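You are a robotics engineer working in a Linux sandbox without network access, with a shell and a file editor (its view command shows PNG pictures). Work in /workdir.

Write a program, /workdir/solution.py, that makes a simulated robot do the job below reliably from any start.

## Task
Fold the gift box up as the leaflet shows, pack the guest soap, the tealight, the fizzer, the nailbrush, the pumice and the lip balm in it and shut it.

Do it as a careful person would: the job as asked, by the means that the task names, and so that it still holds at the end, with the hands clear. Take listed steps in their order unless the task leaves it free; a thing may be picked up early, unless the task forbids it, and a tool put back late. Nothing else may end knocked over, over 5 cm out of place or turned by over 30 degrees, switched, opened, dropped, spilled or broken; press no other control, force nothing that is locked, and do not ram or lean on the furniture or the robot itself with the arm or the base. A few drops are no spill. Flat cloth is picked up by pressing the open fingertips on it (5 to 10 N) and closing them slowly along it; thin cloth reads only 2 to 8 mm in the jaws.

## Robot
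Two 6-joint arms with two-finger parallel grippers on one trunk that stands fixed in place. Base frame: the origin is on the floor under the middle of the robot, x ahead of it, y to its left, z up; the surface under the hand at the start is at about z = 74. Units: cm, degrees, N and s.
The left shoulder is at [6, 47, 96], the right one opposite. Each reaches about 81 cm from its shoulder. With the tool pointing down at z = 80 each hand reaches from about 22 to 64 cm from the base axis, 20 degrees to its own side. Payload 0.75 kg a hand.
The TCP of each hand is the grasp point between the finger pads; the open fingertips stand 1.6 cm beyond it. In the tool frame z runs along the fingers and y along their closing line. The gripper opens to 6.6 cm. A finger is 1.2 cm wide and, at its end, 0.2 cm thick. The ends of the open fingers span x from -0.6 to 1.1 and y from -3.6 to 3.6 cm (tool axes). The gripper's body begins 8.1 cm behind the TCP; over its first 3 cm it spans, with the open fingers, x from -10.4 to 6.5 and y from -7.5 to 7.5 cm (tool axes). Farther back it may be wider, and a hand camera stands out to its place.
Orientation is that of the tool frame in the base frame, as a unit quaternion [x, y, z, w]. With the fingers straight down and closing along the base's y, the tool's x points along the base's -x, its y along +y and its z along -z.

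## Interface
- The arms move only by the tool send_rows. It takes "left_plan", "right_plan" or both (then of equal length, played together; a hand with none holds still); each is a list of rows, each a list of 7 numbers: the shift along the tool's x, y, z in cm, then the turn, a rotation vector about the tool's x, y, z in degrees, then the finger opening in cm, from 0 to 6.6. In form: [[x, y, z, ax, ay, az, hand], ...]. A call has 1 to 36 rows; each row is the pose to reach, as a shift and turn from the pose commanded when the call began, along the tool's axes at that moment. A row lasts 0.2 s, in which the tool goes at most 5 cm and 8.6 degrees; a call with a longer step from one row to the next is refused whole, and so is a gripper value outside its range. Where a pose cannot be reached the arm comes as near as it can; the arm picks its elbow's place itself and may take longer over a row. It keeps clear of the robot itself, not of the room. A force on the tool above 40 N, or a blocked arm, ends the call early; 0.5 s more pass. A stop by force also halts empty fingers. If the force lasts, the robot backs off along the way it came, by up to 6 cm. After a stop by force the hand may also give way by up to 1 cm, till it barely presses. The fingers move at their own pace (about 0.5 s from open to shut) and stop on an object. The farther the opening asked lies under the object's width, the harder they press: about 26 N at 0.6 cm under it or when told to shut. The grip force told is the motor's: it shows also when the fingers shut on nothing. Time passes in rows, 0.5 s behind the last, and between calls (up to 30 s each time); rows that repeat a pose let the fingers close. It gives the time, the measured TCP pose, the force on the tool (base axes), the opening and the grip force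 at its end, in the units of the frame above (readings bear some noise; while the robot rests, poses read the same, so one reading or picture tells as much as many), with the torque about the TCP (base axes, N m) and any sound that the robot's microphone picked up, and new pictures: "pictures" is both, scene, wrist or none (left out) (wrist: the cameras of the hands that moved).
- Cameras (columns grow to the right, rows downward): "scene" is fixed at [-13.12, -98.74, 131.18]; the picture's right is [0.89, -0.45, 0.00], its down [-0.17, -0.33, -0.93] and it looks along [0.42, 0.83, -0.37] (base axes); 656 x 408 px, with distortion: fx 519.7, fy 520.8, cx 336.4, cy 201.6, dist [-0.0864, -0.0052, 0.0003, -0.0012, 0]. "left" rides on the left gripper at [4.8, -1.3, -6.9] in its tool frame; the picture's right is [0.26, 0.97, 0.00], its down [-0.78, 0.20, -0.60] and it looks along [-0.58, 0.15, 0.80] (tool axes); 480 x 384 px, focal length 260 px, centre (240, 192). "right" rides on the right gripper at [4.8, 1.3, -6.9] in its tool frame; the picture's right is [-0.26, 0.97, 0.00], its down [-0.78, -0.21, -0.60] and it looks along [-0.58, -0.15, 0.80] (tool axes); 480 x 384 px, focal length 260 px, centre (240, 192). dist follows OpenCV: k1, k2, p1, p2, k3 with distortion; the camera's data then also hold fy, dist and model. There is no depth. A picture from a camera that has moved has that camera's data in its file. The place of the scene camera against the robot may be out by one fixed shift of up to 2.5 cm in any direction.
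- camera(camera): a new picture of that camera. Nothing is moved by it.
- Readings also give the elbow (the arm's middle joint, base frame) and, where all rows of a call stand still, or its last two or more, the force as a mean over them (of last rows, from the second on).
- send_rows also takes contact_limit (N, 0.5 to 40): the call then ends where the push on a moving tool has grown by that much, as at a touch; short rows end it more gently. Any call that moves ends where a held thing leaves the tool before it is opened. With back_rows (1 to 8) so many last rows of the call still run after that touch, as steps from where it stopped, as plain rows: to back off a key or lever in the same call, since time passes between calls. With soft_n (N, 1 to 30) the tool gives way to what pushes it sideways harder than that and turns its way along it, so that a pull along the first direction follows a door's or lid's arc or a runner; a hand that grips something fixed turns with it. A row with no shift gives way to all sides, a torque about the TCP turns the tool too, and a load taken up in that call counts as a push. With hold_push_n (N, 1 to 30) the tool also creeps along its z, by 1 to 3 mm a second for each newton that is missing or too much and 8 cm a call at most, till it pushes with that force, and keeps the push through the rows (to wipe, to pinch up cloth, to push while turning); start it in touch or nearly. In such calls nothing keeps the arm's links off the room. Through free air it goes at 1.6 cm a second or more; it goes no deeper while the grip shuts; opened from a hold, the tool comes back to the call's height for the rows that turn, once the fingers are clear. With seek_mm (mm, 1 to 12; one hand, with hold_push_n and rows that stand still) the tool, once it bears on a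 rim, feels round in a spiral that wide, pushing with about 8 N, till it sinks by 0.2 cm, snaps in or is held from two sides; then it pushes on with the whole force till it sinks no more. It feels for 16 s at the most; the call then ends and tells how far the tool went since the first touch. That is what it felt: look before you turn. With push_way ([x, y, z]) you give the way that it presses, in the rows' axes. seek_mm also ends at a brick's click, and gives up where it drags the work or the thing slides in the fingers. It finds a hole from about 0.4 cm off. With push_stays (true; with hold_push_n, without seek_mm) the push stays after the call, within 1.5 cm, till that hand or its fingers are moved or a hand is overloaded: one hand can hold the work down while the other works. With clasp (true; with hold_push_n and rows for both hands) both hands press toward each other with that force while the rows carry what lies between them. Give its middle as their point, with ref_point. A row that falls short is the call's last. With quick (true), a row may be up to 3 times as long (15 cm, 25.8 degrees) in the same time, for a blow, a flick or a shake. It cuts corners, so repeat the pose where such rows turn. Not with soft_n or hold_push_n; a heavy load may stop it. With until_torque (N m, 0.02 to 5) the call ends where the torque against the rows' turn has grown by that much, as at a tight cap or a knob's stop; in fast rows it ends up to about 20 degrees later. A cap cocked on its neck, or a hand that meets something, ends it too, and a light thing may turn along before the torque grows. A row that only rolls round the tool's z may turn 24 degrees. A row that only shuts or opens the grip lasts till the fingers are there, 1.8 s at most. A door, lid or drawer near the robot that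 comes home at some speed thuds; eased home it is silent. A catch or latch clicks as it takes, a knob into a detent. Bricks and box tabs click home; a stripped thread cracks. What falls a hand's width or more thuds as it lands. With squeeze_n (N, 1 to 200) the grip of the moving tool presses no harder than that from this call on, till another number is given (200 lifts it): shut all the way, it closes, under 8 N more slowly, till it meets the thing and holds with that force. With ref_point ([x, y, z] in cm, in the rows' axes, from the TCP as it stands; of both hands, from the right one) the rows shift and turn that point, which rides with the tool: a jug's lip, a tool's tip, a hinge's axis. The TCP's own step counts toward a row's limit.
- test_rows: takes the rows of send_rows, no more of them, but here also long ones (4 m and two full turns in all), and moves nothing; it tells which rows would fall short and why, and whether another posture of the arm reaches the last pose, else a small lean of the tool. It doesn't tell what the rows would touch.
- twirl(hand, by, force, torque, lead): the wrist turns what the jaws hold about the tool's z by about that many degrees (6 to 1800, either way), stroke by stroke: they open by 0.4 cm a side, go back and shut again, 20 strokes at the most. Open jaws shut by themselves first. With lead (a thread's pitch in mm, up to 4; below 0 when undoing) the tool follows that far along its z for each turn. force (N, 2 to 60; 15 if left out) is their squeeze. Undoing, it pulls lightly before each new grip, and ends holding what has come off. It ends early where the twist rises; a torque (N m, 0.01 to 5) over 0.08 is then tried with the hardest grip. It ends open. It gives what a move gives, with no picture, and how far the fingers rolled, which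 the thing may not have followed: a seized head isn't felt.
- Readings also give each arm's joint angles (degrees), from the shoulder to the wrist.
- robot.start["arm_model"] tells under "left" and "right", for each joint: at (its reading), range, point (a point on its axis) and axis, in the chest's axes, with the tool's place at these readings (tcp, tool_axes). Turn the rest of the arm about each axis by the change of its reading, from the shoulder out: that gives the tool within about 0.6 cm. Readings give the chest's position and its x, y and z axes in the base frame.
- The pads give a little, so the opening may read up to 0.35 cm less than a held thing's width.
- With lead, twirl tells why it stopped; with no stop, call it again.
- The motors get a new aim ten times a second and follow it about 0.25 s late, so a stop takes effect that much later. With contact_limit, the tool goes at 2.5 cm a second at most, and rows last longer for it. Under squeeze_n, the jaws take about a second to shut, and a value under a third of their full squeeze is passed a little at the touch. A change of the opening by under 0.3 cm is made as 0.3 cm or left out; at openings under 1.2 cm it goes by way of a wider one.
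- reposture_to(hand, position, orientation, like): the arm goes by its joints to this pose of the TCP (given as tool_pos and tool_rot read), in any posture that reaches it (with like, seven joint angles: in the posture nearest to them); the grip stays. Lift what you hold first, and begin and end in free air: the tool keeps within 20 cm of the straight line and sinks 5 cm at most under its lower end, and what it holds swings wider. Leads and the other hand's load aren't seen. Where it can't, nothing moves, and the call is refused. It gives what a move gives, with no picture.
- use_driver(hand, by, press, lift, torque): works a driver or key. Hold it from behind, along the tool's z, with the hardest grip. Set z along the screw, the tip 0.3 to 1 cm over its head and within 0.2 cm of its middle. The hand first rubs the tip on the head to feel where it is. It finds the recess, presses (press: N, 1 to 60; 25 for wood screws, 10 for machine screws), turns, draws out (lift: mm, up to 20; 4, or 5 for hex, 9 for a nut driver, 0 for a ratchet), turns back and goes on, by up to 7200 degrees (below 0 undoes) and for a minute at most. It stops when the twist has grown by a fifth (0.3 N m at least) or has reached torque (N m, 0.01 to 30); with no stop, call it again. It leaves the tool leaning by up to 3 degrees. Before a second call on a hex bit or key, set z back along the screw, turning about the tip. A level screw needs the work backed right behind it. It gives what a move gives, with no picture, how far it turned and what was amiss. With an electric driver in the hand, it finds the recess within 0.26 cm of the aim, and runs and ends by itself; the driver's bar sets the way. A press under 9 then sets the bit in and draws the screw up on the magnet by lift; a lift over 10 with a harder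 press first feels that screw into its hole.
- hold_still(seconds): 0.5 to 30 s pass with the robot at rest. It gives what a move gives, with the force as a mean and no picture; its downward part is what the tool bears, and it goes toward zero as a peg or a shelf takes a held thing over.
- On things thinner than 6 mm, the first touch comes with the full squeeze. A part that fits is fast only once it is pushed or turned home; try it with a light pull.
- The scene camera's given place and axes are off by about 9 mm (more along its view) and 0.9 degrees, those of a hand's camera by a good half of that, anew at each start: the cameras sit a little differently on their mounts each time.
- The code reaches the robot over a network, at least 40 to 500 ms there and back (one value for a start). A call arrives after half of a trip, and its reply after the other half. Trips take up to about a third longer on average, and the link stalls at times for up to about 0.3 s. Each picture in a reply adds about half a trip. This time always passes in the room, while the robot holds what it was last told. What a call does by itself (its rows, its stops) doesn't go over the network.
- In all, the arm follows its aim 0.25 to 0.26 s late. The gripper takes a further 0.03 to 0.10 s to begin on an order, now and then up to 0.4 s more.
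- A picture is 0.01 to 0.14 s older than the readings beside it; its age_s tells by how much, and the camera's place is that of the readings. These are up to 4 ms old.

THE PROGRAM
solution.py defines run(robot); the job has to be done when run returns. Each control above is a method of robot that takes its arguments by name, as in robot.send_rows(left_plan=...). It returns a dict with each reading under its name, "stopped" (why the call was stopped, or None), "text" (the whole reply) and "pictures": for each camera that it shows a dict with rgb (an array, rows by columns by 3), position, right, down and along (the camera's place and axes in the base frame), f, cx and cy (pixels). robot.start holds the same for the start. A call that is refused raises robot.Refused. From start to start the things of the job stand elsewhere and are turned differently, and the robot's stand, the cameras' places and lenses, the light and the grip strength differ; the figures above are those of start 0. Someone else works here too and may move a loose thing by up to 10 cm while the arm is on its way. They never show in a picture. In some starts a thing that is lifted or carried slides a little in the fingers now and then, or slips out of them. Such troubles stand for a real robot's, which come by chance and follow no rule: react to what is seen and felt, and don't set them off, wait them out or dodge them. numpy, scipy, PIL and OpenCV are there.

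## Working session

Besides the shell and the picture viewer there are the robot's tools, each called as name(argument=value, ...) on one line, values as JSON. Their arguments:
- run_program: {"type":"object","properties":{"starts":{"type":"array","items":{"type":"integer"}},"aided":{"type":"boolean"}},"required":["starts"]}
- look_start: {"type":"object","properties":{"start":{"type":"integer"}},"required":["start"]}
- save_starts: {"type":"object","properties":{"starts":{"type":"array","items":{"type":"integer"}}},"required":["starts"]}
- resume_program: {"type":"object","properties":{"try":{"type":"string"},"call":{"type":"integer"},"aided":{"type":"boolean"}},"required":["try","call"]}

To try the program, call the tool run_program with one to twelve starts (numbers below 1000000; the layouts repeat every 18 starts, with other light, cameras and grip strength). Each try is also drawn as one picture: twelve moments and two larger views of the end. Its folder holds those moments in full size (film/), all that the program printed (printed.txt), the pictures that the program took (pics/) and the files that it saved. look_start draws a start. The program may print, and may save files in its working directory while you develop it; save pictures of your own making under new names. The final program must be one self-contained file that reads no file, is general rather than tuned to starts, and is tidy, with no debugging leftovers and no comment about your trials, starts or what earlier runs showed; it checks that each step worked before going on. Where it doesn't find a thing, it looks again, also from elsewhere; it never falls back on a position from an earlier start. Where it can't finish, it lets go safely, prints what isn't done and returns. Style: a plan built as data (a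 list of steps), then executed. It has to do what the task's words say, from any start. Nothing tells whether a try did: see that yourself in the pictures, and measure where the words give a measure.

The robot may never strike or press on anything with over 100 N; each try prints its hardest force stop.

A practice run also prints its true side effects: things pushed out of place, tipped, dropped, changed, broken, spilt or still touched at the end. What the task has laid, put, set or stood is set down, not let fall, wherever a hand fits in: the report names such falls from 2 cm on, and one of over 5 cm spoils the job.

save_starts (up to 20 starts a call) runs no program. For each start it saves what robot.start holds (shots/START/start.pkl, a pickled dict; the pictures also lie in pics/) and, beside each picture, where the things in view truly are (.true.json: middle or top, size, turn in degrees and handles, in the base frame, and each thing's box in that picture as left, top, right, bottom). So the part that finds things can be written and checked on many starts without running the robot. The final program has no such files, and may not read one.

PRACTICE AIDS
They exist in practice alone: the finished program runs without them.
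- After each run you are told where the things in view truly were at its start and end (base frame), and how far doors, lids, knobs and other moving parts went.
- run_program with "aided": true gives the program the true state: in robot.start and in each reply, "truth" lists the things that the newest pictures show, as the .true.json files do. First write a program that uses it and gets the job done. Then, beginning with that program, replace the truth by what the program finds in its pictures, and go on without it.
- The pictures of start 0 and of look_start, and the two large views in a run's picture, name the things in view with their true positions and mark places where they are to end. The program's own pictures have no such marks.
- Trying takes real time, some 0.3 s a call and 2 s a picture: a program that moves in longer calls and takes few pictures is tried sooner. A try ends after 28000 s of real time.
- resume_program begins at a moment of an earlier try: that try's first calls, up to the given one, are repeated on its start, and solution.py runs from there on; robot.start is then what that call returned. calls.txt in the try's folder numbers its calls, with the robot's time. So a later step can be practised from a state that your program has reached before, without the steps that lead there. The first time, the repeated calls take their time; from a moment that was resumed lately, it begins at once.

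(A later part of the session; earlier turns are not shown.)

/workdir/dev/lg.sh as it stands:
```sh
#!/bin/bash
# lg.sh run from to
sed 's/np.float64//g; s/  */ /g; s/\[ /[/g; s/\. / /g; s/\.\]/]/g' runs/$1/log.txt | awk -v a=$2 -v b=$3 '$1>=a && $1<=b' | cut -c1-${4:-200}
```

```bash
cd /workdir && cat src/i_folds.py
```

```text
# ---------------------------------------------------------------- the strokes that fold the box

def torque(panel, angle, rest=0.0):
    """What a crease resists with at an angle, in N cm; up to where it was bent before, it is a spring."""
    rest = max(rest, 0.0)
    before = 13 + rest / 0.6
    return (PANELS[panel].half * np.interp(max(angle, before), (13, 90, 160), (3.2, 3.5, 5.6))
            * np.clip((angle - rest) / (before - rest), 0.05, 1))


def bearing(box, point, rise, force, states):
    """The touches of a hold: open fingers above a point shut and press on it, clear of the box in some states."""
    return [Touch(point + rise * UP, box, opening=WIDE_OPEN), Touch(point + rise * UP, box),
            *(Touch(point + 0.7 * UP, state) for state in (*states, box)),
            Touch(point, box, -5 * UP), Touch(point, box, -force * UP)]


def holding(box, x, y, force, states=()):
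    """Shut fingers that press the card to the table. Behind the base they tip the box onto its back wall."""
    laid = box.tipped(int(y > PANELS["back wall"].crease[1]))
    rise = 8 + laid.tip * (y - PANELS["back wall"].crease[1]) * sin(box.slope)
    first, *touches = bearing(laid, box.point(x, y, CARD), rise, force, states)
    return Stroke([first._replace(box=box), *touches], pointers((20, 30, 38)))


def sliding(box, place):
    """Shut fingers press on the middle of the flat blank and draw it over the table."""
    end = box.at(place)
    begin, stop = box.point(0, 5, CARD), end.point(0, 5, CARD)
    pull = 2.5 * unit(stop - begin) - 7 * UP
    return Stroke([*bearing(box, begin, 8, 7, ())[:3], Touch(begin, box, -7 * UP),
                   Touch(begin, box, pull), Touch(stop, end, pull), Touch(stop, end, -7 * UP),
                   Touch(stop + 0.7 * UP, end), Touch(stop + 7 * UP, end)], pointers((20, 30, 38)))


def carrying(box, side, place):
    """The fingers take a standing side, lead the box over the table and leave it on its base."""
    step = vec(*(place - box.place)[:2], wrap(place[2] - box.place[2]))

    def at(share, opening, out=2.4):
        state = box.at(box.place + share * step).tipped(box.tip * (1 - share))
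        return Touch(state.on(side, 2.4) + (out - 2.4) * UP, state, opening=opening,
                     pitch=state.carry("base")[1] @ box.carry("base")[1].T)

    touches = [at(0, WIDE_OPEN, 9), at(0, 3, 8), at(0, 3), *(at(share, 0.01) for share in np.linspace(0, 1, 5)),
               at(1, 3), at(1, 3, 8)]
    return Stroke(touches, ramps(box.way(1, 0), (0,), spins=range(-45, 46, 5)), NONE, (side,))


def prying(box, panel, along, hinge, push, overhang):
    """A finger slides up to a flat panel's edge, sinks its pad below it, pushes on it, lifts it and lets it down.
    Where the edge hangs over that of the table, the finger sinks without being pressed."""
    length, away = PANELS[panel].length, 1.3
    out = box.bent({hinge: 0, panel: 0}).frame(panel)[1][:, 0]
    edge = box.on(panel, length, along, -CARD / 2) * (1, 1, 0) + TABLE * UP
    lever = (edge - box.frame(hinge)[0]) @ out
    down, sink = (5, 5) if overhang else (2, 20)
    touches = [Touch(edge + away * out + 6 * UP, box), Touch(edge + away * out + UP, box),
               Touch(edge + away * out, box, -6 * UP), Touch(edge + 0.6 * out, box, -(down + 1) * UP - 4 * out),
               *(Touch(edge, box, -force * UP - push * out) for force in (down, sink, down))]
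    for a in (4, 8, 12, 17, 24, 32):
        state = box.bent({hinge: box.angles[hinge] + a})
        point = edge + state.on(panel, length, along) - box.on(panel, length, along)
        touches.append(Touch(point, state, (torque(hinge, a) / lever + 4 - down - push * sin(a)) * UP - push * out,
                             pitch=turn(min(1.5 * a, 15) * np.cross(UP, out))))
    touches += [touches[-1]._replace(force=NONE), Touch(point + (away + 1.2) * out, box),
                Touch(edge + (away + 0.2) * out + 2 * UP, box)]
    touches = [touch._replace(opening=WIDE_OPEN) for touch in touches]
    return Stroke(touches, ramps(-out, (5,)), -out, (panel,))


def bending(box, panel, along, under, angle):
    """A finger gets so far under a panel's raised edge, carries it up and over, and goes back."""
    length, begin = PANELS[panel].length, box.angles[panel]
    out = box.bent({panel: 0}).frame(panel)[1][:, 0]

    def at(a, share=1.0):
        state = box.bent({panel: a})
        normal = state.frame(panel)[1][:, 2]
        if a < 90:
            point = state.on(panel, length, along, -CARD / 2)
            return Touch(point - UP * min(under, point[2] - TABLE - 0.1), state,
                         share * torque(panel, a, begin) / length * normal)
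        return Touch(state.on(panel, length - under, along, -CARD / 2), state,
                     share * torque(panel, a, begin) / (length - under + 0.3) * normal, normal)

    first = at(min(begin, 89), 0).point
    start = [Touch(first + 1.5 * out + 6 * UP, box), Touch(first + 1.5 * out, box), Touch(first, box, -5 * out)]
    over = [at(a) for a in (30, 45, 60, 75) if a > begin + 5] + [at(a) for a in np.linspace(90, angle, 5)]
    back = [at(angle - 25, 0.5), at(angle - 50, 0.2), at(angle - 80, 0), at(angle - 100, 0)]
    back.append(back[-1]._replace(point=back[-1].point + 5 * UP))
    touches = [touch._replace(opening=WIDE_OPEN) for touch in start + over + back]
    return Stroke(touches, ramps(-out, (8, 14, 20, 28), (0, -12, 12)), -out, (panel,))


def sweeping(box, ear, angle):
    """Shut fingers push an ear round its upright crease, low and far out so that its side stays, and go back."""
    side, radius = PANELS[ear].parent, PANELS[ear].length - 1.3

    def at(a, away=0.0, push=1.0):
        state = box.bent({ear: a})
        crease, axes = state.frame(ear)
        point = crease + radius * axes[:, 0] - (CARD / 2 + away) * axes[:, 2]
        return Touch(point - 0.9 * UP, state, push * torque(ear, a, begin) / radius * axes[:, 2], axes[:, 2], span=1.8)

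    begin = box.angles[ear]
    first, last = at(begin, 1.5, 0), at(angle - 85, 0.8, 0)
    touches = [at(a) for a in np.linspace(begin + 5, angle, 8)] + [at(angle - 25, 0, 0.5), at(angle - 50, 0, 0), last]
    touches = [first._replace(point=first.point + 6 * UP), first, *touches]
    done = box.bent({ear: 90, side: 90})
    inward, end = done.frame(side)[1][:, 2], np.sign(PANELS[ear].crease[1]) * 6.3
    for along, off, force in ((1.7 * end, 2, 0), (end, 2, 0), (end, CARD / 2, 4), (end, 2, 0)):
        touches.append(Touch(done.on(side, 3.2, along, -off), done, force * inward, inward, span=1.8))
    touches.append(touches[-1]._replace(point=touches[-1].point + 5 * UP))
    return Stroke(touches, pointers((30, 38, 45), -box.bent({ear: 0}).frame(ear)[1][:, 0], 15), UP, (ear, side))


def rolling(box, ease=0.0):
    """One finger raises the front wall and turns the inner wall over, while the other bears inward on the front wall;
    then they pinch the two together. A wall that is half rolled already is taken between the fingers instead.
    The front wall leans out a little, and by the ease more, while the inner wall passes over the ears."""
    out = box.way(0, -1)
    under, rest = box.point(0, -17.3, 0.3), box.angles["wall top"] + box.angles["inner wall"]

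    def tilted(angle):
        return turn(angle * np.cross(UP, out))

    def round_wall(wall, away, back=0.0):
        now = box.bent({"front wall": wall})
        outer = now.on("front wall", 3, 0, -CARD / 2 - away)
        return Touch(outer + tilted(40) @ (back * UP - WIDE_OPEN * out), now, opening=WIDE_OPEN, pitch=tilted(40))

    if rest > 45:
        begin = box.angles["front wall"]
        touches = [*(round_wall(begin, 0.85, back) for back in (9, 4, 0)),
                   *(round_wall(wall, 0) for wall in np.linspace(begin, 88, 4))]
    else:
        touches = [Touch(under + 1.5 * out + 6 * UP, box, pitch=tilted(40)),
                   Touch(under + 1.5 * out, box, pitch=tilted(40)), Touch(under, box, -2 * out, pitch=tilted(40))]
        for wall, opening in ((25, 0), (40, 1.5), (55, 3.0), (72, 4.5)):
            now = box.bent(rolled(wall, 13))
            touches.append(Touch(now.on("inner wall", 4.63, 0, -CARD / 2) - 1.6 * UP, now,
                                 3.3 * now.frame("inner wall")[1][:, 2], -UP, opening, tilted(40)))
    folds = (30, 90, 40), (50, 88, 40), (70, 86, 35), (90, 86, 25), (110, 87, 10), (128, 89, 0), (143, 90, 0)
    for fold, wall, tilt in folds[sum(int(rest > passed) for passed in (45, 55)):]:
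        now = box.bent(rolled(wall - ease * (60 < fold < 120), fold))
        lever = np.interp(fold, (30, 50, 90, 110, 143), (3.0, 2.2, 2.2, 3.2, 4.4))
        normal, point = now.frame("inner wall")[1][:, 2], now.on("inner wall", lever, 0, -CARD / 2)
        force = 24 / lever * normal * torque("inner wall", fold, rest) / torque("inner wall", fold)
        opening = (((now.on("front wall", 4, 0, -CARD / 2) - point) @ out) / cos(tilt)
                   + np.interp(fold, (30, 50, 110), (2, 1.2, 0)))
        if fold > 90:
            force = force * UP - (3 if fold < 120 else 5) * out
        touches.append(Touch(point, now, force, normal, opening, tilted(tilt)))
    for opening, press in ((3.3, 7), (2.5, 2), (1.8, 0), (1.2, 0)):
        touches.append(Touch(box.point(0, opening - 7.55, CARD), now, -press * UP - 4 * out, opening=opening))
    return Stroke(touches, ramps(out, (0,), spins=range(-30, 31, 5)), out, ("front wall", "wall top", "inner wall"))


def astride(box, height, opening, down=0.0, out=0.0, tilt=0.0):
    """The fingers on both sides of the doubled front wall; with a tilt the inner one is the higher."""
    return Touch(box.point(0, opening / 2 - 7.15, height), box, box.way(0, -out, -down), opening=opening,
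                 pitch=turn(box.way(tilt, 0)))


def on_front(box, height, force=0.0):
    """Shut fingers on the front wall's top, or above it."""
    return Touch(box.point(0, -6.85, 5.1 + height), box, -force * UP)


def rearing(box, angle):
    """Shut fingers push on the front wall, swing the tray up about the back wall's crease and let it sink back."""
    def at(a, force, away=0.0):
        state = box.bent({"back wall": a}).tipped(1)
        normal = state.frame("front wall")[1][:, 2]
        return Touch(state.on("front wall", 3.1, 0, -CARD / 2 - away), state, force * normal, normal)

    begin = box.angles["back wall"]
    first, last = at(begin, 0, 2), at(angle - 42, 0, 2.5)
    touches = [first._replace(point=first.point + 6 * UP), first, at(begin, 6),
               *(at(a, 9) for a in np.linspace(begin + 4, angle, 8)),
               at(angle - 18, 6), at(angle - 36, 3), last, last._replace(point=last.point + 4 * UP)]
    return Stroke(touches, pointers((36, 43, 50), box.way(0, 1), 30), UP, ("front wall", "wall top"))


def on_lid(box, wall, lid, reach, force, away=0.0):
    """Shut fingers that press on the lid's outer face."""
    state = box.bent({"back wall": wall, "lid": lid})
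    normal = state.frame("lid")[1][:, 2]
    return Touch(state.on("lid", reach, 0, -CARD / 2 - away), state, force * normal, normal)


def on_flap(box, lid, flap, away=0.0):
    """Shut fingers with the flap's end on their back, where it can slide."""
    state, rest, length = box.bent({"back wall": 90, "lid": lid, "flap": flap}), box.angles["flap"], PANELS["flap"].length
    end = state.on("flap", length, 0, -CARD / 2)
    below = min(np.interp(flap, (rest, 100), (0.8, 1.6)), end[2] - TABLE - 5.1)
    return Touch(end + box.way(0, 0.35 * below - away, 0.3 * away - below), state,
                 (not away) * torque("flap", flap, rest) / length * box.way(0, 0.95, 0.3), box.way(0, 1))


def under_lid(box, wall, lid, force, away=0.0):
    """Shut fingers with the lid's end on their back."""
    state = box.bent({"back wall": wall, "lid": lid})
    point = state.on("lid", PANELS["lid"].length, 0, -CARD / 2) + box.way(0, away - 1, -2.3)
    return Touch(np.maximum(point, (-np.inf, -np.inf, TABLE + 0.1)), state, force * state.frame("lid")[1][:, 2])


def uprighting(box):
    """The way up from where the lid rests: under its end and down its face, till the back wall stands."""
    wall, lid = box.angles["back wall"], box.angles["lid"]
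    first = under_lid(box, wall, lid, 0, 3.5) if wall + lid < 60 else on_lid(box, wall, lid, 11.5, 0, 2)
    touches = [first._replace(point=first.point + box.way(0, 2, 8)), first]
    touches += [under_lid(box, slope - lid - 4, lid + 4, 1.5) for slope in (40, 54) if slope > wall + lid + 4]
    touches += [on_lid(box, slope - lid - 6, lid + 6, reach, force)
                for slope, reach, force in ((68, 11.5, 2), (78, 9, 2.5), (86, 7, 3)) if slope > wall + lid + 6]
    return touches + [on_lid(box, 90, lid + 10, 5, 4), on_lid(box, 90, max(lid + 14, 25), 4.5, 6)]


def steadying(box, x, force, states):
    """Shut fingers that press on the front wall's top from outside."""
    return Stroke(bearing(box, box.point(x, -7.25, 5.0), 5, force, states), pointers((32, 38, 44), box.way(0, 1), 45))


def lowering(box):
    """Shut fingers push the lid from behind till the back wall stands and the lid is half way down."""
    wall, lid = box.angles["back wall"], box.angles["lid"]
    if lid < 25:
        return uprighting(box) + [on_lid(box, 90, angle, reach, force)
                                  for angle, reach, force in ((35, 6, 5), (43, 8, 4), (47, 9.3, 3.5))]
    first, end = on_lid(box, wall, lid, 3, 0, 2), max(lid + 4, 47)
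    return [first._replace(point=first.point + box.way(0, 2, 6)), first,
            *(on_lid(box, wall + share * (90 - wall), lid + share * (end - lid), 3, 5 * share)
              for share in np.linspace(0, 1, 5)), on_lid(box, 90, end, 6, 4), on_lid(box, 90, end, 9.3, 3.5)]


def tucking(box, fold):
    """Touches on the lid and on its flap: the flap is folded back so far, and both go down till it is at the wall."""
    begin, rest = box.angles["lid"], box.angles["flap"]
    states = [(begin, flap, 0.5) for flap in np.linspace(rest, fold, 6)[1:]]
    states += [(lid, fold, 0.75) for lid in (60, 65, 70) if lid > begin + 2]
    pairs = []
    for lid, flap, share in states:
        tuck = on_flap(box, lid, flap)
        moment = np.cross(tuck.force, tuck.point - tuck.box.frame("lid")[0]) @ box.way(1, 0)
        pairs.append((pressing(box, lid, share * (torque("lid", lid) + moment) / 9), tuck))
    return pairs


def leaving(box):
    """Touches on the lid, which goes on down, and of the fingers that draw back from its flap."""
    return [(pressing(box, lid, 8.5), Touch(box.point(0, y, z), box, box.way(0, push), box.way(0, 1)))
            for lid, y, z, push in ((73, -5.2, 5.1, 7), (75, -5.3, 5.1, 7), (76, -5.7, 5.2, 6), (78, -6.1, 5.4, 5),
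                                    (80, -6.6, 5.7, 3), (82, -7.4, 6.2, 0), (84, -9, 7.5, 0))]


def pressing(box, lid, force, away=0.0):
    return on_lid(box, 90, lid, 9, force, away)


def patting(box):
    """Shut fingers press the lid home, lightly, so that their tips do not catch in the card."""
    touches = [pressing(box, 93, force, away) for force, away in ((0, 6), (0, 2.5), (3.5, 0), (0, 1), (0, 6))]
    return Stroke(touches, pointers((38, 46, 54)), UP, ("lid", "flap", "back wall"))


def shutting(box):
    touches = lowering(box) + [pressing(box, 60, 8), pressing(box, 77, 8)] + patting(box).touches[2:]
    return Stroke(touches, pointers((46, 52, 58), box.way(0, -1), 30), UP, ("lid", "flap", "back wall"))


def handling(box, point, turns, opening):
    """The fingers come down on both sides of a point of a floor."""
    return Stroke([Touch(point + rise * UP, box, opening=opening) for rise in (8.5, 3, 0.35)], turns, NONE, (), 0.5, 14)
```

```bash
cd /workdir && cat dev/packed.py && python dev/packed.py 081 3 && ls runs | tail -30 && cat dev/fwl.sh
```

```text
# packed.py run: the wrist picture after the last thing was laid, for each start
import sys,glob,cv2,numpy as np
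tiles=[]
for d in sorted(glob.glob(f'/workdir/runs/{sys.argv[1]}_start*')):
    p=sorted(glob.glob(d+'/pics/*.png'))
    im=cv2.imread(p[-int(sys.argv[2]) if len(sys.argv)>2 else -4]); im=cv2.resize(im[:300,40:440],(320,240)); cv2.putText(im,d.split('start')[1],(4,20),0,0.7,(0,0,255),2); tiles.append(im)
while len(tiles)%4: tiles.append(0*tiles[0])
cv2.imwrite('/workdir/v/a.png',np.vstack([np.hstack(tiles[i:i+4]) for i in range(0,len(tiles),4)]))
080_start129
080_start131
080_start132
080_start133
080_start134
080_start136
080_start137
080_start138
080_start141
080_start144
080_start163
081_start142
081_start145
081_start148
081_start153
081_start157
081_start158
081_start161
081_start162
081_start164
081_start169
081_start172
081_start174
082_start133
082_start157
083_start157
084_start157
085_start157
086_start157
087_start157
dev/lg.sh $1 ${2:-0} ${3:-999} 190 | grep -v miss | sed 's/box \[[^]]*\]//; s/ r \[.*//; s/ l \[.*//' | awk '$3=="spy"{$1="";$2="";$3=""; s=s $0; next} {print $0 " |" s; s=""}' | cut -d' ' -f1,3- | sed 's/  */ /g'
```

```bash
cd /workdir && cat src/k_steps.py
```

```text
# ---------------------------------------------------------------- the steps

MIDDLE = 40, 0, 180


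def chart_table(bench):
    """Calibrate on the flat box, then find the table's edge, the leaflet and the things to pack."""
    place, views = survey(bench.hands)
    bench.box = Box(place)
    for arm in bench.hands.arms:
        bench.park(arm)
    for arm in bench.hands.arms:
        views += bench.scout(arm, table_side(arm, 24), 3, (36, 44, 52))
        bench.park(arm)
    chart = Chart(views, 0, bench.edge)
    bench.edge = min(chart.near_edge(), place[0] - 8)
    bench.leaflet = chart.leaflet(bench.edge)
    bench.wares = find_wares(views, WARES, bench.edge, bench.blocks())
    for name in WARES:
        if name not in bench.wares:
            search(bench, name)


def table_side(arm, edge):
    return np.array([(x, -arm.sign * y, TABLE) for x in np.arange(edge, 77, 4) for y in range(10, 55, 4)])


def side_of(panel):
    return 1 if panel.startswith("right") else -1 if panel.startswith("left") else 0


def overhang(bench, box, panel, along):
    """Whether a flat panel's edge hangs over that of the table; None where the two are too close to tell."""
    ends = [box.on(panel, PANELS[panel].length + away, along)[0] - bench.edge for away in (0, 1.3)]
    return True if max(ends) < -1.2 else False if min(ends) > 1 else None


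def pry(bench, arm, turn_of_hand, panel, along, hinge, push):
    """Lift a flat panel by its edge till its crease keeps it off the table."""
    slips = 0
    for aside in (0, 0, 0.7, -0.7, 0):
        hanging = bool(overhang(bench, bench.box, panel, along))
        stroke = prying(bench.box, panel, along + aside, hinge, push + 2 * min(slips, 2), hanging)
        touches = stroke.touches
        for _ in range(3):
            bench.run(arm, stroke, turn_of_hand, touches[1:3])
            high = 0 if hanging else bench.miss(arm, stroke, touches[2])[2]
            bench.depth[arm] += np.clip(high, -0.8, 0.8)
            if abs(high) < 0.25:
                break
        bench.run(arm, stroke, turn_of_hand, touches[3:7])
        at_edge = bench.miss(arm, stroke, touches[6])
        if at_edge @ stroke.facing > 1.1 and at_edge[2] > 0.15:
            above = touches[1]._replace(point=touches[1].point + (1.3 + at_edge @ stroke.facing) * stroke.facing)
            bench.run(arm, stroke, turn_of_hand, [above, touches[0]], 8)
            bench.look()
            bench.enter(arm, stroke, turn_of_hand)
            continue
        bench.run(arm, stroke, turn_of_hand, touches[7:13], 1.2)
        drift = bench.miss(arm, stroke, touches[12]) - at_edge
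        slipped = drift @ stroke.facing > 1.5 or drift[2] > 0.62
        slips += slipped
        bench.run(arm, stroke, turn_of_hand, touches[13:] + touches[:1], 8, 2, pictures="wrist")
        bench.expect({hinge: bench.box.angles[hinge] + (0 if slipped else 9)}, 8)
        if slipped and bench.glance(arm) and bench.box.angles[hinge] < 3:
            continue
        bench.look(hinge)
        if lifted(bench.box, panel):
            return
        bench.enter(arm, stroke, turn_of_hand)
    raise Failed("the %s stays flat" % hinge)


def lifted(box, panel):
    return box.on(panel, PANELS[panel].length, 0, -CARD / 2)[2] > TABLE + 0.5


class Fold(NamedTuple):
    """Where along its edge and how far in a panel is taken, where the card may be held down meanwhile,
    how far the panel is bent over, and the angle that it has to keep."""
    along: float
    under: float
    holds: tuple
    bend: float
    least: float


def lid_is_free(bench, box):
    """Whether the lid, its wings and its flap are clear of the things on the table."""
    spots = [box.on(name, out * PANELS[name].length, along * PANELS[name].half)
             for name in family("lid") for out in np.linspace(0, 1, 6) for along in np.linspace(-1, 1, 7)]
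    return distance(np.array(spots), bench.things()).min() > 0.5


def fold_up(bench, panel, fold, station):
    """Pry a panel up and bend it so far over that it springs back to the angle that it has to keep."""
    along, under, holds, bend, least = fold
    if bench.box.angles[panel] >= least:
        return
    if bench.box.angles[panel] > 60:
        bend = min(bend + 10, 172)

    def make(box):
        laid = box.tipped(int(PANELS[panel].parent == "lid"))
        if laid.tip and not lid_is_free(bench, laid):
            return None, []
        stroke = bending(laid.bent({panel: max(box.angles[panel], 12)}), panel, along, under, bend)
        if not lifted(laid, panel):
            hanging = overhang(bench, laid, panel, along)
            first = prying(laid, panel, along, panel, 10, hanging)
            stroke = None if hanging is None else first._replace(touches=first.touches + stroke.touches)
        return stroke, [holding(box, -side_of(panel) * x, y, 23) for x, y in holds]

    arm, turn_of_hand = bench.prepare(make, station)
    if not lifted(bench.box, panel):
        pry(bench, arm, turn_of_hand, panel, along, panel, 10)
    for _ in range(3):
        stroke = bending(bench.box, panel, along, under, bend)
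        bench.enter(arm, stroke, turn_of_hand)
        bench.expect({panel: 0.6 * (bend - 13)}, 90)
        bench.run(arm, stroke, turn_of_hand, stroke.touches[1:-10])
        bench.expect({ear: -20 for ear in family(panel)[1:]}, 45)
        bench.drive(arm, stroke, turn_of_hand, stroke.touches[-10:-5])
        bench.run(arm, stroke, turn_of_hand, stroke.touches[-5:])
        bench.look(panel)
        if bench.box.angles[panel] >= least:
            break
        if bench.box.angles[panel] < 28:
            bench.expect({panel: 0}, 2)
            raise Failed("the finger did not get under the %s" % panel)
        if bench.box.angles[panel] > least - 25:
            bend = min(bend + (least + 4 - bench.box.angles[panel]) / 0.6, 172)
    if bench.box.angles[panel] < least - 4:
        raise Failed("the %s springs back too far" % panel)


def turn_in(bench, ear, station):
    """Sweep an ear in so far that it springs back to about square."""
    end = np.sign(PANELS[ear].crease[1])
    side, bend = PANELS[ear].parent, 155
    if bench.doubts[ear] > 5:
        bench.look(ear)
    if bench.box.angles[ear] >= 78:
        return
    arm, turn_of_hand = bench.prepare(lambda box: (sweeping(box, ear, bend), [
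        holding(box, -side_of(ear) * x, -end * y, 15) for x, y in ((2, 2), (4, 3.5), (0, 4))]), station)
    for _ in range(3):
        stroke = sweeping(bench.box, ear, bend)
        bench.enter(arm, stroke, turn_of_hand)
        bench.expect({ear: 50}, 100)
        bench.expect({side: bench.box.angles[side]}, 6)
        bench.run(arm, stroke, turn_of_hand, stroke.touches[1:10], 8, 3)
        bench.run(arm, stroke, turn_of_hand, stroke.touches[10:], 7)
        bench.expect({ear: 88}, 100)
        bench.look(ear)
        if bench.box.angles[ear] >= 78:
            break
        bend = min(bend + 8, 170)
    else:
        raise Failed("the %s springs back too far" % ear)
    if bench.box.angles[side] < 89:
        square_side(bench, arm, sweeping(bench.box, ear, bend), turn_of_hand, side)


def square_side(bench, arm, stroke, turn_of_hand, side):
    """Give a side that leans out a firmer press than the one that ends the stroke on its ear."""
    press, near, above = stroke.touches[-3:]
    bench.enter(arm, stroke._replace(touches=[above]), turn_of_hand)
    bench.run(arm, stroke, turn_of_hand, [near, press.harder(4)], 4, 2)
    bench.run(arm, stroke, turn_of_hand, [near, above], 4)
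    bench.expect({side: bench.box.angles[side] + 2}, 6)
    bench.look(side)


def front_shut(box):
    return box.angles["front wall"] > 82 and box.angles["wall top"] + box.angles["inner wall"] > 168


def work_wall(bench, worker, touches, speed=3, rest=1, **options):
    """Play touches at the front wall. It comes and goes between the fingers, which the robot takes for a lost thing."""
    for _ in range(3):
        try:
            return bench.run(*worker, touches, speed, rest, **options)
        except Failed as trouble:
            if "left the tool" not in str(trouble):
                raise
            touches = touches[-1:]


def roll_over(bench, worker):
    """Raise the front wall and turn its inner half down; where that catches on the ears, ease off and come again."""
    arm, stroke, _ = worker
    work_wall(bench, worker, stroke.touches[1:7])
    for touch in stroke.touches[7:-9]:
        work_wall(bench, worker, [touch])
    for ease in (0, 7, 14, 3):
        for touch in rolling(stroke.touches[0].box, ease).touches[-9:-5]:
            for part in bench.steps_to(*worker, touch):
                work_wall(bench, worker, [part])
        if bench.miss(arm, stroke, touch)[2] < 1:
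            for touch in stroke.touches[-5:]:
                work_wall(bench, worker, [touch])
            return
    raise Failed("the inner wall catches on the ears")


def pinch_front(bench, worker):
    """Pinch the doubled wall shut. Where its tabs jam on the base, a rock of the hand lifts them over it."""
    arm, box = worker[0], bench.box
    work_wall(bench, worker, [astride(box, 0.4, 0.01)], rest=3)
    for push in (4, 4, 8, 8, 12, 12, 14):
        if arm.gap > 1.3:
            work_wall(bench, worker, [astride(box, 0.8, 0.01, -4, push, tilt) for tilt in (-7, 0, 7, 14, 7)]
                      + [astride(box, 0.8, 0.01, 0, 2)], rest=2)
    if arm.gap > 1.3:
        raise Failed("the tabs jam on the base")


def click_front(bench, worker):
    """Press the doubled wall down, held in the fingers or else from above, till both tabs click."""
    arm, box, hands = worker[0], bench.box, bench.hands
    for squeeze in (12, 20, 200):
        if hands.clicks < 2:
            work_wall(bench, worker, [astride(box, max(arm.pose()[0][2] - TABLE, 0.8), 1.6), astride(box, 2.2, 1.6)], 5, 2)
            work_wall(bench, worker, [astride(box, 2.2, 0.01)], rest=5, squeeze_n=squeeze)
            for down in (8, 14, 20):
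                if hands.clicks < 2:
                    work_wall(bench, worker, [astride(box, 2, 0.01, down)], rest=2)
            work_wall(bench, worker, [astride(box, 1.6, 0.01)], 5, 0)
    work_wall(bench, worker, [astride(box, 1.6, 2.4)], 5, 2, squeeze_n=200)
    work_wall(bench, worker, [astride(box, 4, 4), astride(box, 8, WIDE_OPEN)], 5)
    if hands.clicks == 1:
        work_wall(bench, worker, [on_front(box, 3), on_front(box, 2)], 5, 3)
        work_wall(bench, worker, [on_front(box, 0, 8), on_front(box, 0, 16)], rest=2)
        work_wall(bench, worker, [on_front(box, 5)], 6)
    if not hands.clicks:
        raise Failed("the tabs do not click in")


def lock_front(bench, station):
    """Raise the front wall, roll its inner half over the ears and click its tabs into the base."""
    if not front_shut(bench.box):
        bench.hands.clicks = 0
    if bench.hands.clicks:
        return
    if bench.box.angles["front wall"] < 30 and not lifted(bench.box, "inner wall"):
        arm, turn_of_hand = bench.prepare(lambda box: (prying(box, "inner wall", 0, "front wall", 8, False),
                                                       [holding(box, 0, y, 20) for y in (4, 6)]), station)
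        pry(bench, arm, turn_of_hand, "inner wall", 0, "front wall", 8)
    arm, turn_of_hand = bench.prepare(lambda box: (rolling(box), [holding(box, 0, y, 22) for y in (1, 3, 5)]), station)
    worker = arm, rolling(bench.box), turn_of_hand
    bench.expect(rolled(50, 70), 90)
    try:
        roll_over(bench, worker)
        bench.turned = None
        pinch_front(bench, worker)
        click_front(bench, worker)
    finally:
        if bench.hands.clicks:
            bench.expect(rolled(89, 179), 1)
    bench.look("front wall")
    if not front_shut(bench.box):
        raise Failed("the front wall is not locked")


def raise_back(bench, bend, least, station):
    """Hold the back wall down and swing the tray up to it, so that only its crease bends and not the lid's."""
    def make(box):
        stroke = rearing(box, bend)
        return stroke, [holding(box, 0, 9.8, 22, [touch.box for touch in stroke.touches[-7:-4]])]

    if bench.box.angles["back wall"] < least:
        arm, turn_of_hand = bench.prepare(make, station)
        stroke = rearing(bench.box, bend)
        bench.expect({"back wall": 33}, 90)
        bench.run(arm, stroke, turn_of_hand, stroke.touches[1:-4], 4, 2)
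        bench.run(arm, stroke, turn_of_hand, stroke.touches[-4:])
        bench.look("back wall")
    if bench.box.angles["back wall"] < least:
        raise Failed("the back wall springs back too far")


def set_down(bench, station):
    """Bring a box that lies on its back wall down onto its base."""
    bench.let_go()
    if bench.box.tip:
        bench.settle(lambda box: bench.ferry(box, box.place)[0], station)
    if bench.box.tip:
        bench.shift(bench.box.place)
    if bench.box.tip:
        raise Failed("the box stays on its back wall")


TUCKED, LEVEL = 166, 178


def shutting_strokes(box):
    last = lowering(box)[-1].box
    return shutting(box), [steadying(box, 0, 18, [last.bent({"lid": last.angles["lid"] + more}) for more in (0, 4, 8)])]


def lid_under(bench, arm):
    """The lid's angle as the fingertip that presses on it tells."""
    _, y, z = (arm.pose()[0] - bench.box.point(0, 7.3, 4.84)) @ rot_z(bench.box.place[2])
    return 94.6 - heading((-y, z))


def tuck_flap(bench, station):
    """Push the lid over and lead its flap in behind the front wall."""
    if bench.box.angles["lid"] > 25:
        bench.expect({"flap": 60}, 70)
        bench.look("flap")
    arm, turn_of_hand = bench.prepare(shutting_strokes, station)
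    box = bench.box.bent({"flap": min(bench.box.angles["flap"], 80)})
    pusher, tucker = (arm, shutting(box), turn_of_hand), bench.holder
    other, hold, _ = tucker
    bench.expect({"back wall": 60, "lid": 50}, 90)
    bench.run(*pusher, lowering(box)[1:], 4)
    other.steady, bench.holder = False, None
    clear = Touch(box.point(0, -11, 8.5), box)
    bench.run(*tucker, [hold.touches[-3], clear], 6)
    bench.run(*pusher, [pressing(box, np.clip(122 - box.angles["flap"], 55, 62), 3.5)], 3)
    box = box.bent({"lid": lid_under(bench, arm)})
    if box.angles["lid"] > 68:
        raise Failed("the lid has gone down too early")
    bench.run(*tucker, [on_flap(box, box.angles["lid"], box.angles["flap"], away) for away in (2.5, 1)], 4)
    pairs = tucking(box, 112)
    bench.run_both((pusher, tucker), pairs[:5])
    bench.run_both((pusher, tucker), pairs[5:])
    bench.run_both((pusher, tucker), leaving(box))
    bench.run(*tucker, [clear], 8, 0)
    if lid_under(bench, arm) < 79:
        raise Failed("the flap does not go in")
    pat_lid(bench, *pusher)


def pat_lid(bench, arm, stroke, turn_of_hand):
    """Press the lid home, lift the hand off and see how the lid stays."""
    touches = patting(bench.box).touches
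    bench.run(arm, stroke, turn_of_hand, touches[2:3], 3, 2)
    bench.run(arm, stroke, turn_of_hand, touches[3:], 3)
    bench.expect({"back wall": 88, "lid": 93}, 90)
    bench.expect({"flap": 86}, 2)
    bench.park(bench.hands.other(arm))
    bench.look("lid")


def shut_lid(bench, station):
    """Tuck the lid's flap in, and press the lid till it lies level."""
    if bench.box.slope < TUCKED:
        tuck_flap(bench, station)
    for _ in range(2):
        if TUCKED <= bench.box.slope < LEVEL:
            stroke = patting(bench.box)
            arm, (turns, _) = max(((arm, rank(arm, stroke, bench.things())) for arm in bench.hands.arms),
                                  key=lambda option: option[1][1].max(initial=0))
            if not len(turns):
                raise Failed("no hand reaches the lid")
            bench.park(bench.hands.other(arm))
            bench.enter(arm, stroke, turns[0])
            pat_lid(bench, arm, stroke, turns[0])
    if bench.box.slope < LEVEL:
        raise Failed("the lid does not stay shut")


# ---------------------------------------------------------------- packing

GRIP = 10


def inside(box, place):
    return bool(np.all(np.abs((place - box.place)[:2] @ rot_z(box.place[2])[:2, :2]) < (9, 7.4)))


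def off_lid(box, places):
    """How far places on the table are from the open lid, seen from above."""
    columns = places[..., None, :] * (1, 1, 0) + np.outer(TABLE + np.arange(0, 15, 0.5), UP)
    return distance(columns, box.blocks(set(PANELS) - set(family("back wall")))).min(-1)


def contents(bench, box):
    return [WARES[name].block(slot_place(box, slot), TABLE + 2 * CARD) for name, slot in bench.packed.items()]


def sight_ware(bench, views, name, reach=3):
    """Note where views show a thing, and any other that is not packed yet. Says whether they show it.
    Within a reach of where it last lay its shape is enough, for it may have turned over."""
    names = [other for other in WARES if other not in bench.packed]
    found = find_wares(views, names, bench.edge, bench.box.blocks() + [bench.leaflet])
    if name not in found:
        found |= find_inside(views[-1], name, bench.box, contents(bench, bench.box))
    if name not in found:
        likes = find_wares(views, [name], bench.edge, bench.box.blocks() + bench.things(name), 0.2)
        found |= {name: place for place in likes.values() if np.hypot(*(place - bench.wares.get(name, 0))[:2]) < reach}
    bench.wares |= {other: place for other, place in found.items() if other == name or other not in bench.wares
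                    or np.hypot(*(place - bench.wares[other])[:2]) < 12}
    return name in found


def search(bench, name):
    """Look for a thing round where it last lay, then all over the table. Says whether it was found."""
    areas = [(arm, table_side(arm, bench.edge + 2), 4, (30, 38, 46)) for arm in bench.hands.arms]
    if name in bench.wares:
        last = vec(*bench.wares[name][:2], TABLE)
        areas.sort(key=lambda area: area[0].sign * last[1])
        areas[:0] = [(areas[0][0], middle + vec(*product((-8, 0, 8), (-8, 0, 8), (0,))), 2, (28, 35, 42))
                     for middle in (last, bench.box.point(0, 0))]
    views = []
    for arm, *area in areas:
        bench.park(bench.hands.other(arm))
        for view in bench.scout(arm, *area):
            views.append(view)
            if sight_ware(bench, [view], name):
                return True
    return bool(views) and sight_ware(bench, views, name, np.inf)


def seek(bench, name):
    """Search for a thing till it is found, the second time with the box taken aside, as its lid may hide it."""
    if search(bench, name):
        return
    last = bench.wares.get(name, bench.box.on("lid", PANELS["lid"].length))
    bench.settle(lambda box: off_lid(box, last) / 50, MIDDLE)
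    if not search(bench, name):
        raise Failed("the %s is not found" % name)


def slot_place(box, slot):
    return vec(*box.point(*slot[:2])[:2], box.place[2] + slot[2])


def lean_of(turns):
    """How far hands lean about their closing line, toward their camera's side or away from it."""
    return np.round(np.degrees(np.arcsin(turns[..., 2, 0])))


class Haul(NamedTuple):
    """A thing's way to a target in the box or on the table; the fingers close across it, or askew by an angle."""
    name: str
    target: tuple
    boxed: bool
    skew: float = 0

    @property
    def width(self):
        return WARES[self.name].size[1 if abs(self.skew) < 45 else 0]

    def held_by(self, arm):
        return -0.6 < arm.gap - self.width < 0.6 + abs(self.skew) / 30

    def stroke(self, box, place, play):
        yaws = range(0, 360, 15) if WARES[self.name].round else (0, 180)
        turns = ramps(rot_z(place[2] + self.skew)[:, 1], (0,), yaws, range(0, 46, 9))
        return handling(box, vec(*place[:2], TABLE + CARD * inside(box, place)), turns,
                        min(self.width + play + abs(self.skew) / 25, WIDE_OPEN))

    def taking(self, box, place):
        return self.stroke(box, place, 1.2 if inside(box, place) else 2.4)

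    def putting(self, box):
        return self.stroke(box, slot_place(box, self.target) if self.boxed else vec(*self.target), 0.5)


def share_haul(bench, box, haul):
    """The best worth, arm and turns of its hand for a haul; the hand leans alike at both ends."""
    best, place = (0.0, None, None, None), bench.wares[haul.name]
    if not inside(box, place) and off_lid(box, place) < 2.5:
        return best
    things = bench.things(haul.name) + contents(bench, box)
    for arm in bench.hands.arms:
        takes, taking = rank(arm, haul.taking(box, place), things)
        if len(takes):
            puts, putting = rank(arm, haul.putting(box), things)
            worth = (0.8 * np.minimum(taking[:, None], putting) + 0.1 * (taking[:, None] + putting)
                     - 0.002 * np.abs(lean_of(puts))) * (lean_of(takes)[:, None] == lean_of(puts))
            if worth.size and worth.max() > best[0]:
                i, k = np.unravel_index(worth.argmax(), worth.shape)
                best = worth.max(), arm, takes[i], puts[k]
    return best


def grip(bench, haul, arm, stroke, turn_of_hand):
    """Shut the fingers gently; where they stop short because their tips drag on the floor, raise them a little."""
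    down = stroke.touches[-1]
    for rise in (0, 0.4, 0.8):
        bench.run(arm, stroke, turn_of_hand, [down._replace(point=down.point + rise * UP, opening=0.01)],
                  rest=7, squeeze_n=GRIP)
        if haul.held_by(arm):
            return
        if arm.gap < haul.width:
            break
    raise Failed("the %s is not in the fingers" % haul.name)


def take_ware(bench, haul):
    """Grip a thing where it lies. Gives the arm, its stroke and its hand's turns for both ends of the haul."""
    name = haul.name
    for _ in range(4):
        _, arm, take, put = share_haul(bench, bench.box, haul)
        if arm is None:
            raise Failed("no way is found to move the %s" % name)
        box, planned = bench.box, bench.wares[name]
        bench.park(bench.hands.other(arm))
        bench.enter(arm, haul.taking(box, planned), take, picture=True)
        if not sight_ware(bench, [bench.hands.view(arm)], name):
            seek(bench, name)
            bench.check_place(box)
        twist = wrap(2 * (bench.wares[name] - planned)[2]) / 2
        if np.hypot(*(bench.wares[name] - planned)[:2]) < 1.5 and abs(twist) < 15:
            break
    else:
        raise Failed("the %s does not lie still" % name)
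    stroke, take = haul.taking(bench.box, bench.wares[name]), rot_z(twist) @ take
    _, near, down = stroke.touches
    bench.enter(arm, stroke, take)
    bench.run(arm, stroke, take, [near, down], 7, 2)
    grip(bench, haul, arm, stroke, take)
    return arm, stroke, take, put


def bring(bench, arm, stroke, turn_of_hand, **options):
    bench.travel(arm, arm.reach(*stroke.pose(stroke.touches[0], turn_of_hand))[0], 0.01, 1.5, **options)


def lay_ware(bench, haul, arm, stroke, turn_of_hand):
    """Set the held thing down from above, and lift the hand off it."""
    above, near, down = stroke.touches
    bench.run(arm, stroke, turn_of_hand, [touch._replace(opening=0.01)
                                          for touch in (above, near, down._replace(force=-1.5 * UP))], 6, 2)
    if not haul.held_by(arm):
        raise Failed("the %s has slipped out" % haul.name)
    bench.run(arm, stroke, turn_of_hand, [down], rest=3)
    bench.run(arm, stroke, turn_of_hand, [near, above], 8, 0, squeeze_n=200)
    bench.run(arm, stroke, turn_of_hand, [above._replace(opening=WIDE_OPEN)], rest=3, pictures="wrist")


def carry_ware(bench, haul):
    """Take a thing to its target, or after a trouble back to where it lay. Gives the arm, which is left above it."""
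    arm, stroke, take, put = take_ware(bench, haul)
    planned = bench.box
    try:
        bench.run(arm, stroke, take, [stroke.touches[0]._replace(opening=0.01)], 10, 0)
        bring(bench, arm, haul.putting(bench.box), put, picture=haul.boxed)
        if haul.boxed and not bench.glance(arm):
            bench.look(busy=arm)
            bench.park(bench.hands.other(arm))
        bench.check_place(planned)
        lay_ware(bench, haul, arm, haul.putting(bench.box), put)
    except (Failed, bench.hands.robot.Refused):
        if haul.held_by(arm):
            tip, rot = arm.pose()
            bench.hands.move(arm, [(np.maximum(tip, (-np.inf, -np.inf, TABLE + 8.5)), rot)])
            bring(bench, arm, stroke, take)
            lay_ware(bench, haul, arm, stroke, take)
        else:
            bench.wares[haul.name] = vec(*arm.pose()[0][:2], 0)
        raise
    return arm


def fetch(bench, name):
    """Move a thing that the hand reaches only at a slant to a free spot nearer to its arm."""
    place = bench.wares[name]
    spots = np.array(list(product(np.arange(bench.edge + 7, 54, 2), np.sign(place[1]) * np.arange(20, 50, 2), (TABLE,))))
    spots = spots[np.minimum(off_lid(bench.box, spots), distance(spots, bench.box.blocks() + bench.things(name))) > 7]
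    spots = spots[np.argsort(np.hypot(spots[:, 0] - 44, np.abs(spots[:, 1]) - 38))[:12:4]]
    hauls = [Haul(name, (*spot[:2], angle), False, skew) for spot in spots for angle, skew in (
        [(0, 0)] if WARES[name].round else product((0, 45, -45, 90), (0, 15, -15, 30, -30, 90, 78, 102)))]
    if not hauls:
        raise Failed("there is no free spot for the %s" % name)
    haul = max(hauls, key=lambda h: share_haul(bench, bench.box, h)[0] / (1 + abs(h.skew) / 60))
    carry_ware(bench, haul)
    bench.wares[name] = vec(*haul.target)


def pack(bench, name, slot):
    """Lay a thing in its place in the box."""
    haul = Haul(name, slot, True)
    if name not in bench.wares:
        seek(bench, name)
    place = bench.wares[name]
    if not inside(bench.box, place):
        stroke = haul.taking(Box((-100, 0, 0)), place)
        upright = stroke._replace(turns=stroke.turns[np.abs(lean_of(stroke.turns)) < 20])
        if max(rank(arm, upright, bench.things(name))[1].max(initial=0) for arm in bench.hands.arms) < 0.2:
            fetch(bench, name)
        lid_side = bench.wares[name][1] * bench.box.way(0, 1)[1] > 0
        bench.settle(lambda box: share_haul(bench, box, haul)[0], (37, -7 if lid_side else 7, 180))
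    if inside(bench.box, place) and not share_haul(bench, bench.box, haul)[0]:
        slot = wrap(place - bench.box.place) @ rot_z(bench.box.place[2])
    else:
        arm = carry_ware(bench, haul)
        bench.glance(arm)
        if covered(bench.hands.view(arm), bench.box.point(*slot[:2], CARD + 1.6)) < -0.5:
            raise Failed("the %s is not in its place" % name)
    del bench.wares[name]
    bench.packed[name] = slot
```

View /workdir/v/a.png

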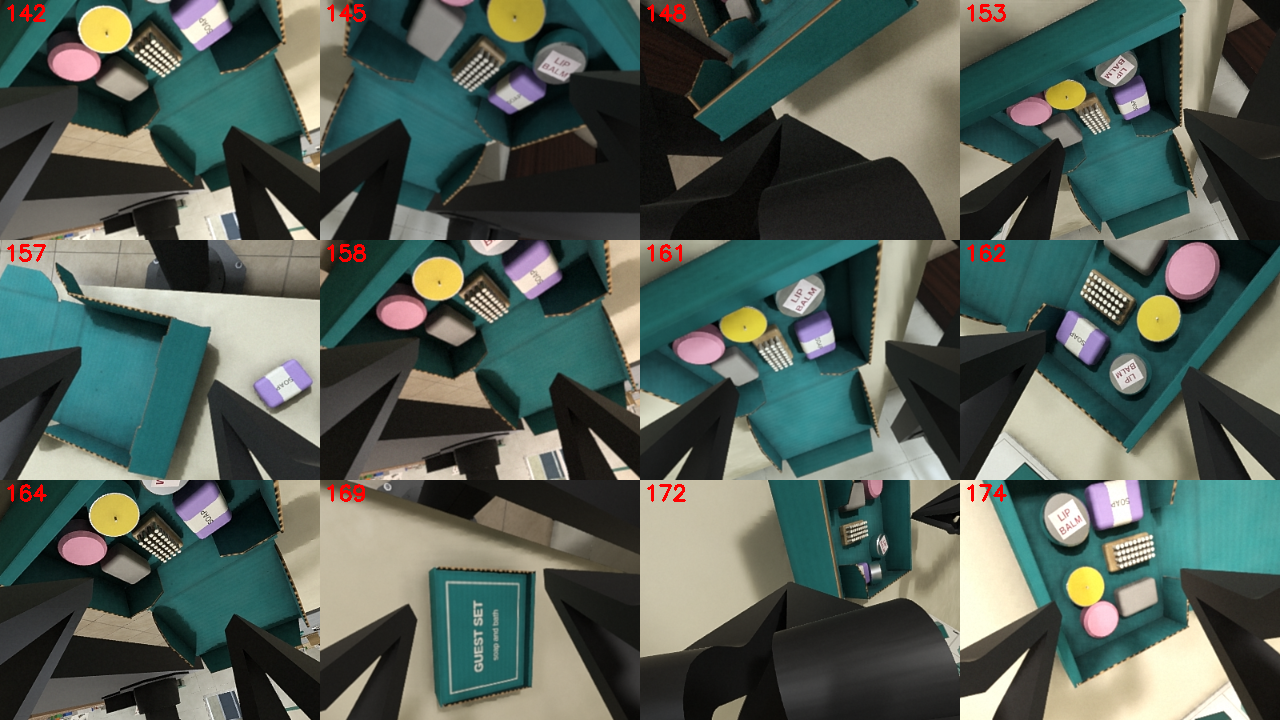

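```bash
cd /workdir && cat src/l_plan.py && cat dev/res157b.py && cat dev/fwset.py && cat dev/build.py && cat dev/lg.sh
```

```text
# ---------------------------------------------------------------- the plan

class Step(NamedTuple):
    what: str
    action: Callable
    arguments: tuple = ()


SIDE = Fold(0, 1.2, ((3, 0), (6, 0)), 168, 88)
WING = Fold(-0.8, 1.5, ((3, 17), (3, 14), (0, 13)), 168, 89)
FLAP = Fold(0, 1.5, ((0, 15), (0, 13.5)), 118, 58)
SLOTS = {"guest soap": (-4.6, 3.0, 90), "tealight": (0.9, -2.4, 0), "fizzer": (5.3, -2.4, 0),
         "nailbrush": (0.0, 3.0, 90), "pumice": (4.7, 3.0, 90), "lip balm": (-4.3, -3.0, 0)}


def make_plan(box):
    """The steps of the job. Each fold names the place of the box at which the arms reach it best."""
    near, far = ("right", "left") if cos(box.place[2]) < 0 else ("left", "right")
    return [
        Step("fold up the near side", fold_up, (near + " side", SIDE, (42, 0, 180))),
        Step("fold up the far side", fold_up, (far + " side", SIDE, (37, 0, 180))),
        *(Step("turn in the %s front ear" % side, turn_in, (side + " front ear", MIDDLE)) for side in (far, near)),
        Step("roll the front wall over and lock it", lock_front, (MIDDLE,)),
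        *(Step("turn in the %s back ear" % side, turn_in, (side + " back ear", MIDDLE)) for side in (far, near)),
        Step("raise the back wall", raise_back, (80, 25, MIDDLE)),
        Step("fold the far wing of the lid", fold_up, (far + " wing", WING, (40, 8, 170))),
        Step("fold the flap of the lid", fold_up, ("flap", FLAP, (40, 8, 175))),
        Step("fold the near wing of the lid", fold_up, (near + " wing", WING, (40, 10, 195))),
        Step("set the box on its base", set_down, (MIDDLE,)),
        *(Step("pack the " + name, pack, (name, slot)) for name, slot in SLOTS.items()),
        Step("shut the lid", shut_lid, (MIDDLE,))]


def attempt(bench, step, tries=9):
    """Do a step; after a trouble get the hands clear, look again and go on from what is seen."""
    bench.tried = []
    for count in range(tries):
        bench.turned = None
        try:
            if count and bench.box:
                bench.look(*(name for name, doubt in bench.doubts.items() if doubt > 5))
            step.action(bench, *step.arguments)
            return True
        except (Failed, bench.hands.robot.Refused) as trouble:
            print("Trying to %s: %s." % (step.what, trouble))
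            bench.tried += [] if bench.turned is None else [bench.turned]
            bench.recover()
    return False


def finish(bench):
    bench.let_go()
    for arm in bench.hands.arms:
        bench.park(arm)


def run(robot):
    bench = Bench(Hands(robot))
    if not attempt(bench, Step("find the box and the things", chart_table)):
        print("Nothing is done: the box was not found.")
        return
    plan = make_plan(bench.box)
    while plan and attempt(bench, plan[0]):
        plan.pop(0)
    attempt(bench, Step("take the hands clear", finish), 1)
    print("Not done: %s." % "; ".join(step.what for step in plan) if plan else "The box is folded, packed and shut.")
_begin=begin
def begin(robot):
    b,st=_begin(robot)
    for a in b.hands.arms: a.read(robot.start); a.take_up(); a.opening=a.gap; a.steady=False
    b.holder=None; b.depth=dict.fromkeys(b.hands.arms,0.0)
    for cam in ('scene','left','right'):
        REC.camera(camera=cam)
    T=REC.truth; g=T.get('gift box'); ang={p:T[tname(p)]['now'] for p in PANELS if 'now' in T.get(tname(p),{})}
    note('TRUE',g and (g['centre'],g['yaw']),{ab(k):round(v) for k,v in ang.items() if abs(v)>1})
    b.box=Box((vec(*g['centre'][:2],g['yaw']) if g else vec(41.3,1.8,180))+OFF,b.box.angles|{"front wall":9}|ang)
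    b.doubts|={k:3.0 for k,v in b.box.angles.items() if abs(v)>1}
    try: b.look("front wall")
    except Failed as e: note('LOOK',e)
    note('TRUE',{ab(p):round(T[tname(p)]['now']) for p in PANELS if abs(T.get(tname(p),{}).get('now',0))>1})
    return b,st
_ww=work_wall
def work_wall(b,worker,touches,*a,**k):
    try: return _ww(b,worker,touches,*a,**k)
    finally:
        arm=worker[0]; R=rot_z(b.box.place[2]); tip,rot=arm.pose(); r=b.hands.reply
        note('   ww',sys._getframe(1).f_code.co_name[:5],'gap %.2f'%arm.gap,'ff',r[arm.name+'_finger_force'],'tip',((tip-b.box.point(0,0))@R).round(2),'F',(arm.force@R).round(),'clicks',b.hands.clicks)
import sys
# usage: build.py "python settings or file" [run:checkpoint ...]
import sys,glob,base64,zlib,pickle,os
src=''.join(open(f).read() for f in sorted(glob.glob('/workdir/src/*.py')))
state=[]
for a in sys.argv[2:]:
    run,ck=a.split(':'); raw=open(f'/workdir/runs/{run}/ck_{ck}.pkl','rb').read(); state.append(base64.b64encode(zlib.compress(raw)).decode())
    print(run,'resume call',pickle.loads(raw)['n'])
extra=open(sys.argv[1]).read() if os.path.exists(sys.argv[1]) else sys.argv[1]
out=src+'\nSTATE=%r\n'%state+open('/workdir/dev/harness.py').read()+'\n'+extra+'\n'
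compile(out,'solution.py','exec'); open('/workdir/solution.py','w').write(out)
#!/bin/bash
# lg.sh run from to
sed 's/np.float64//g; s/  */ /g; s/\[ /[/g; s/\. / /g; s/\.\]/]/g' runs/$1/log.txt | awk -v a=$2 -v b=$3 '$1>=a && $1<=b' | cut -c1-${4:-200}
```

```bash
cd /workdir && for d in runs/0{6,7,8}*; do if grep -q "Not done\|Nothing is done\|Traceback" $d/printed.txt 2>/dev/null && [ ! -f $d/log.txt ]; then echo "== $d"; grep -v "^$" $d/printed.txt | sort | uniq -c | sort -rn | head -4 | cut -c1-200; fi; done; echo; for r in 064 068 077 080 081; do echo $r $(ls -d runs/${r}_* | wc -l); done; ls runs | cut -c1-3 | uniq -c | tail -30 | tr '\n' ' '
```

```text
== runs/078_start145
      9 Trying to pack the fizzer: the fizzer is not found.
      1 Not done: pack the fizzer; pack the nailbrush; pack the pumice; pack the lip balm; shut the lid.
== runs/081_start157
      5 Trying to roll the front wall over and lock it: the tabs do not click in.
      4 Trying to roll the front wall over and lock it: the tabs jam on the base.
      1 Not done: roll the front wall over and lock it; turn in the left back ear; turn in the right back ear; raise the back wall; fold the far wing of the lid; fold the flap of the lid; fold the nea
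== runs/083_start157
      1 Traceback (most recent call last):
      1 <run_path>.Failed: the box is not made out
      1   File "solution.py", line 2781, in begin
      1   File "solution.py", line 2750, in run
== runs/084_start157
      1 Traceback (most recent call last):
      1 <run_path>.Failed: the box is not made out
      1   File "solution.py", line 2781, in begin
      1   File "solution.py", line 2750, in run

064 12
068 12
077 12
080 12
081 12
      1 058       1 059       1 060      12 061      12 062      12 063      12 064      12 065       1 066      12 067      12 068       1 069       1 070       1 071       1 072       1 073       1 074       1 075       1 076      12 077      12 078       1 079      12 080      12 081       2 082       1 083       1 084       1 085       1 086       1 087 
```

```bash
cd /workdir && python - <<'E'
import glob,cv2,numpy as np
p=sorted(glob.glob('runs/081_start148/pics/*.png'))[-8:]
t=[cv2.putText(cv2.resize(cv2.imread(f),(320,256)),f.split('/')[-1],(4,20),0,0.6,(0,0,255),2) for f in p]
cv2.imwrite('v/a.png',np.vstack([np.hstack(t[:4]),np.hstack(t[4:])]))
E
```

```text
(no output)
```

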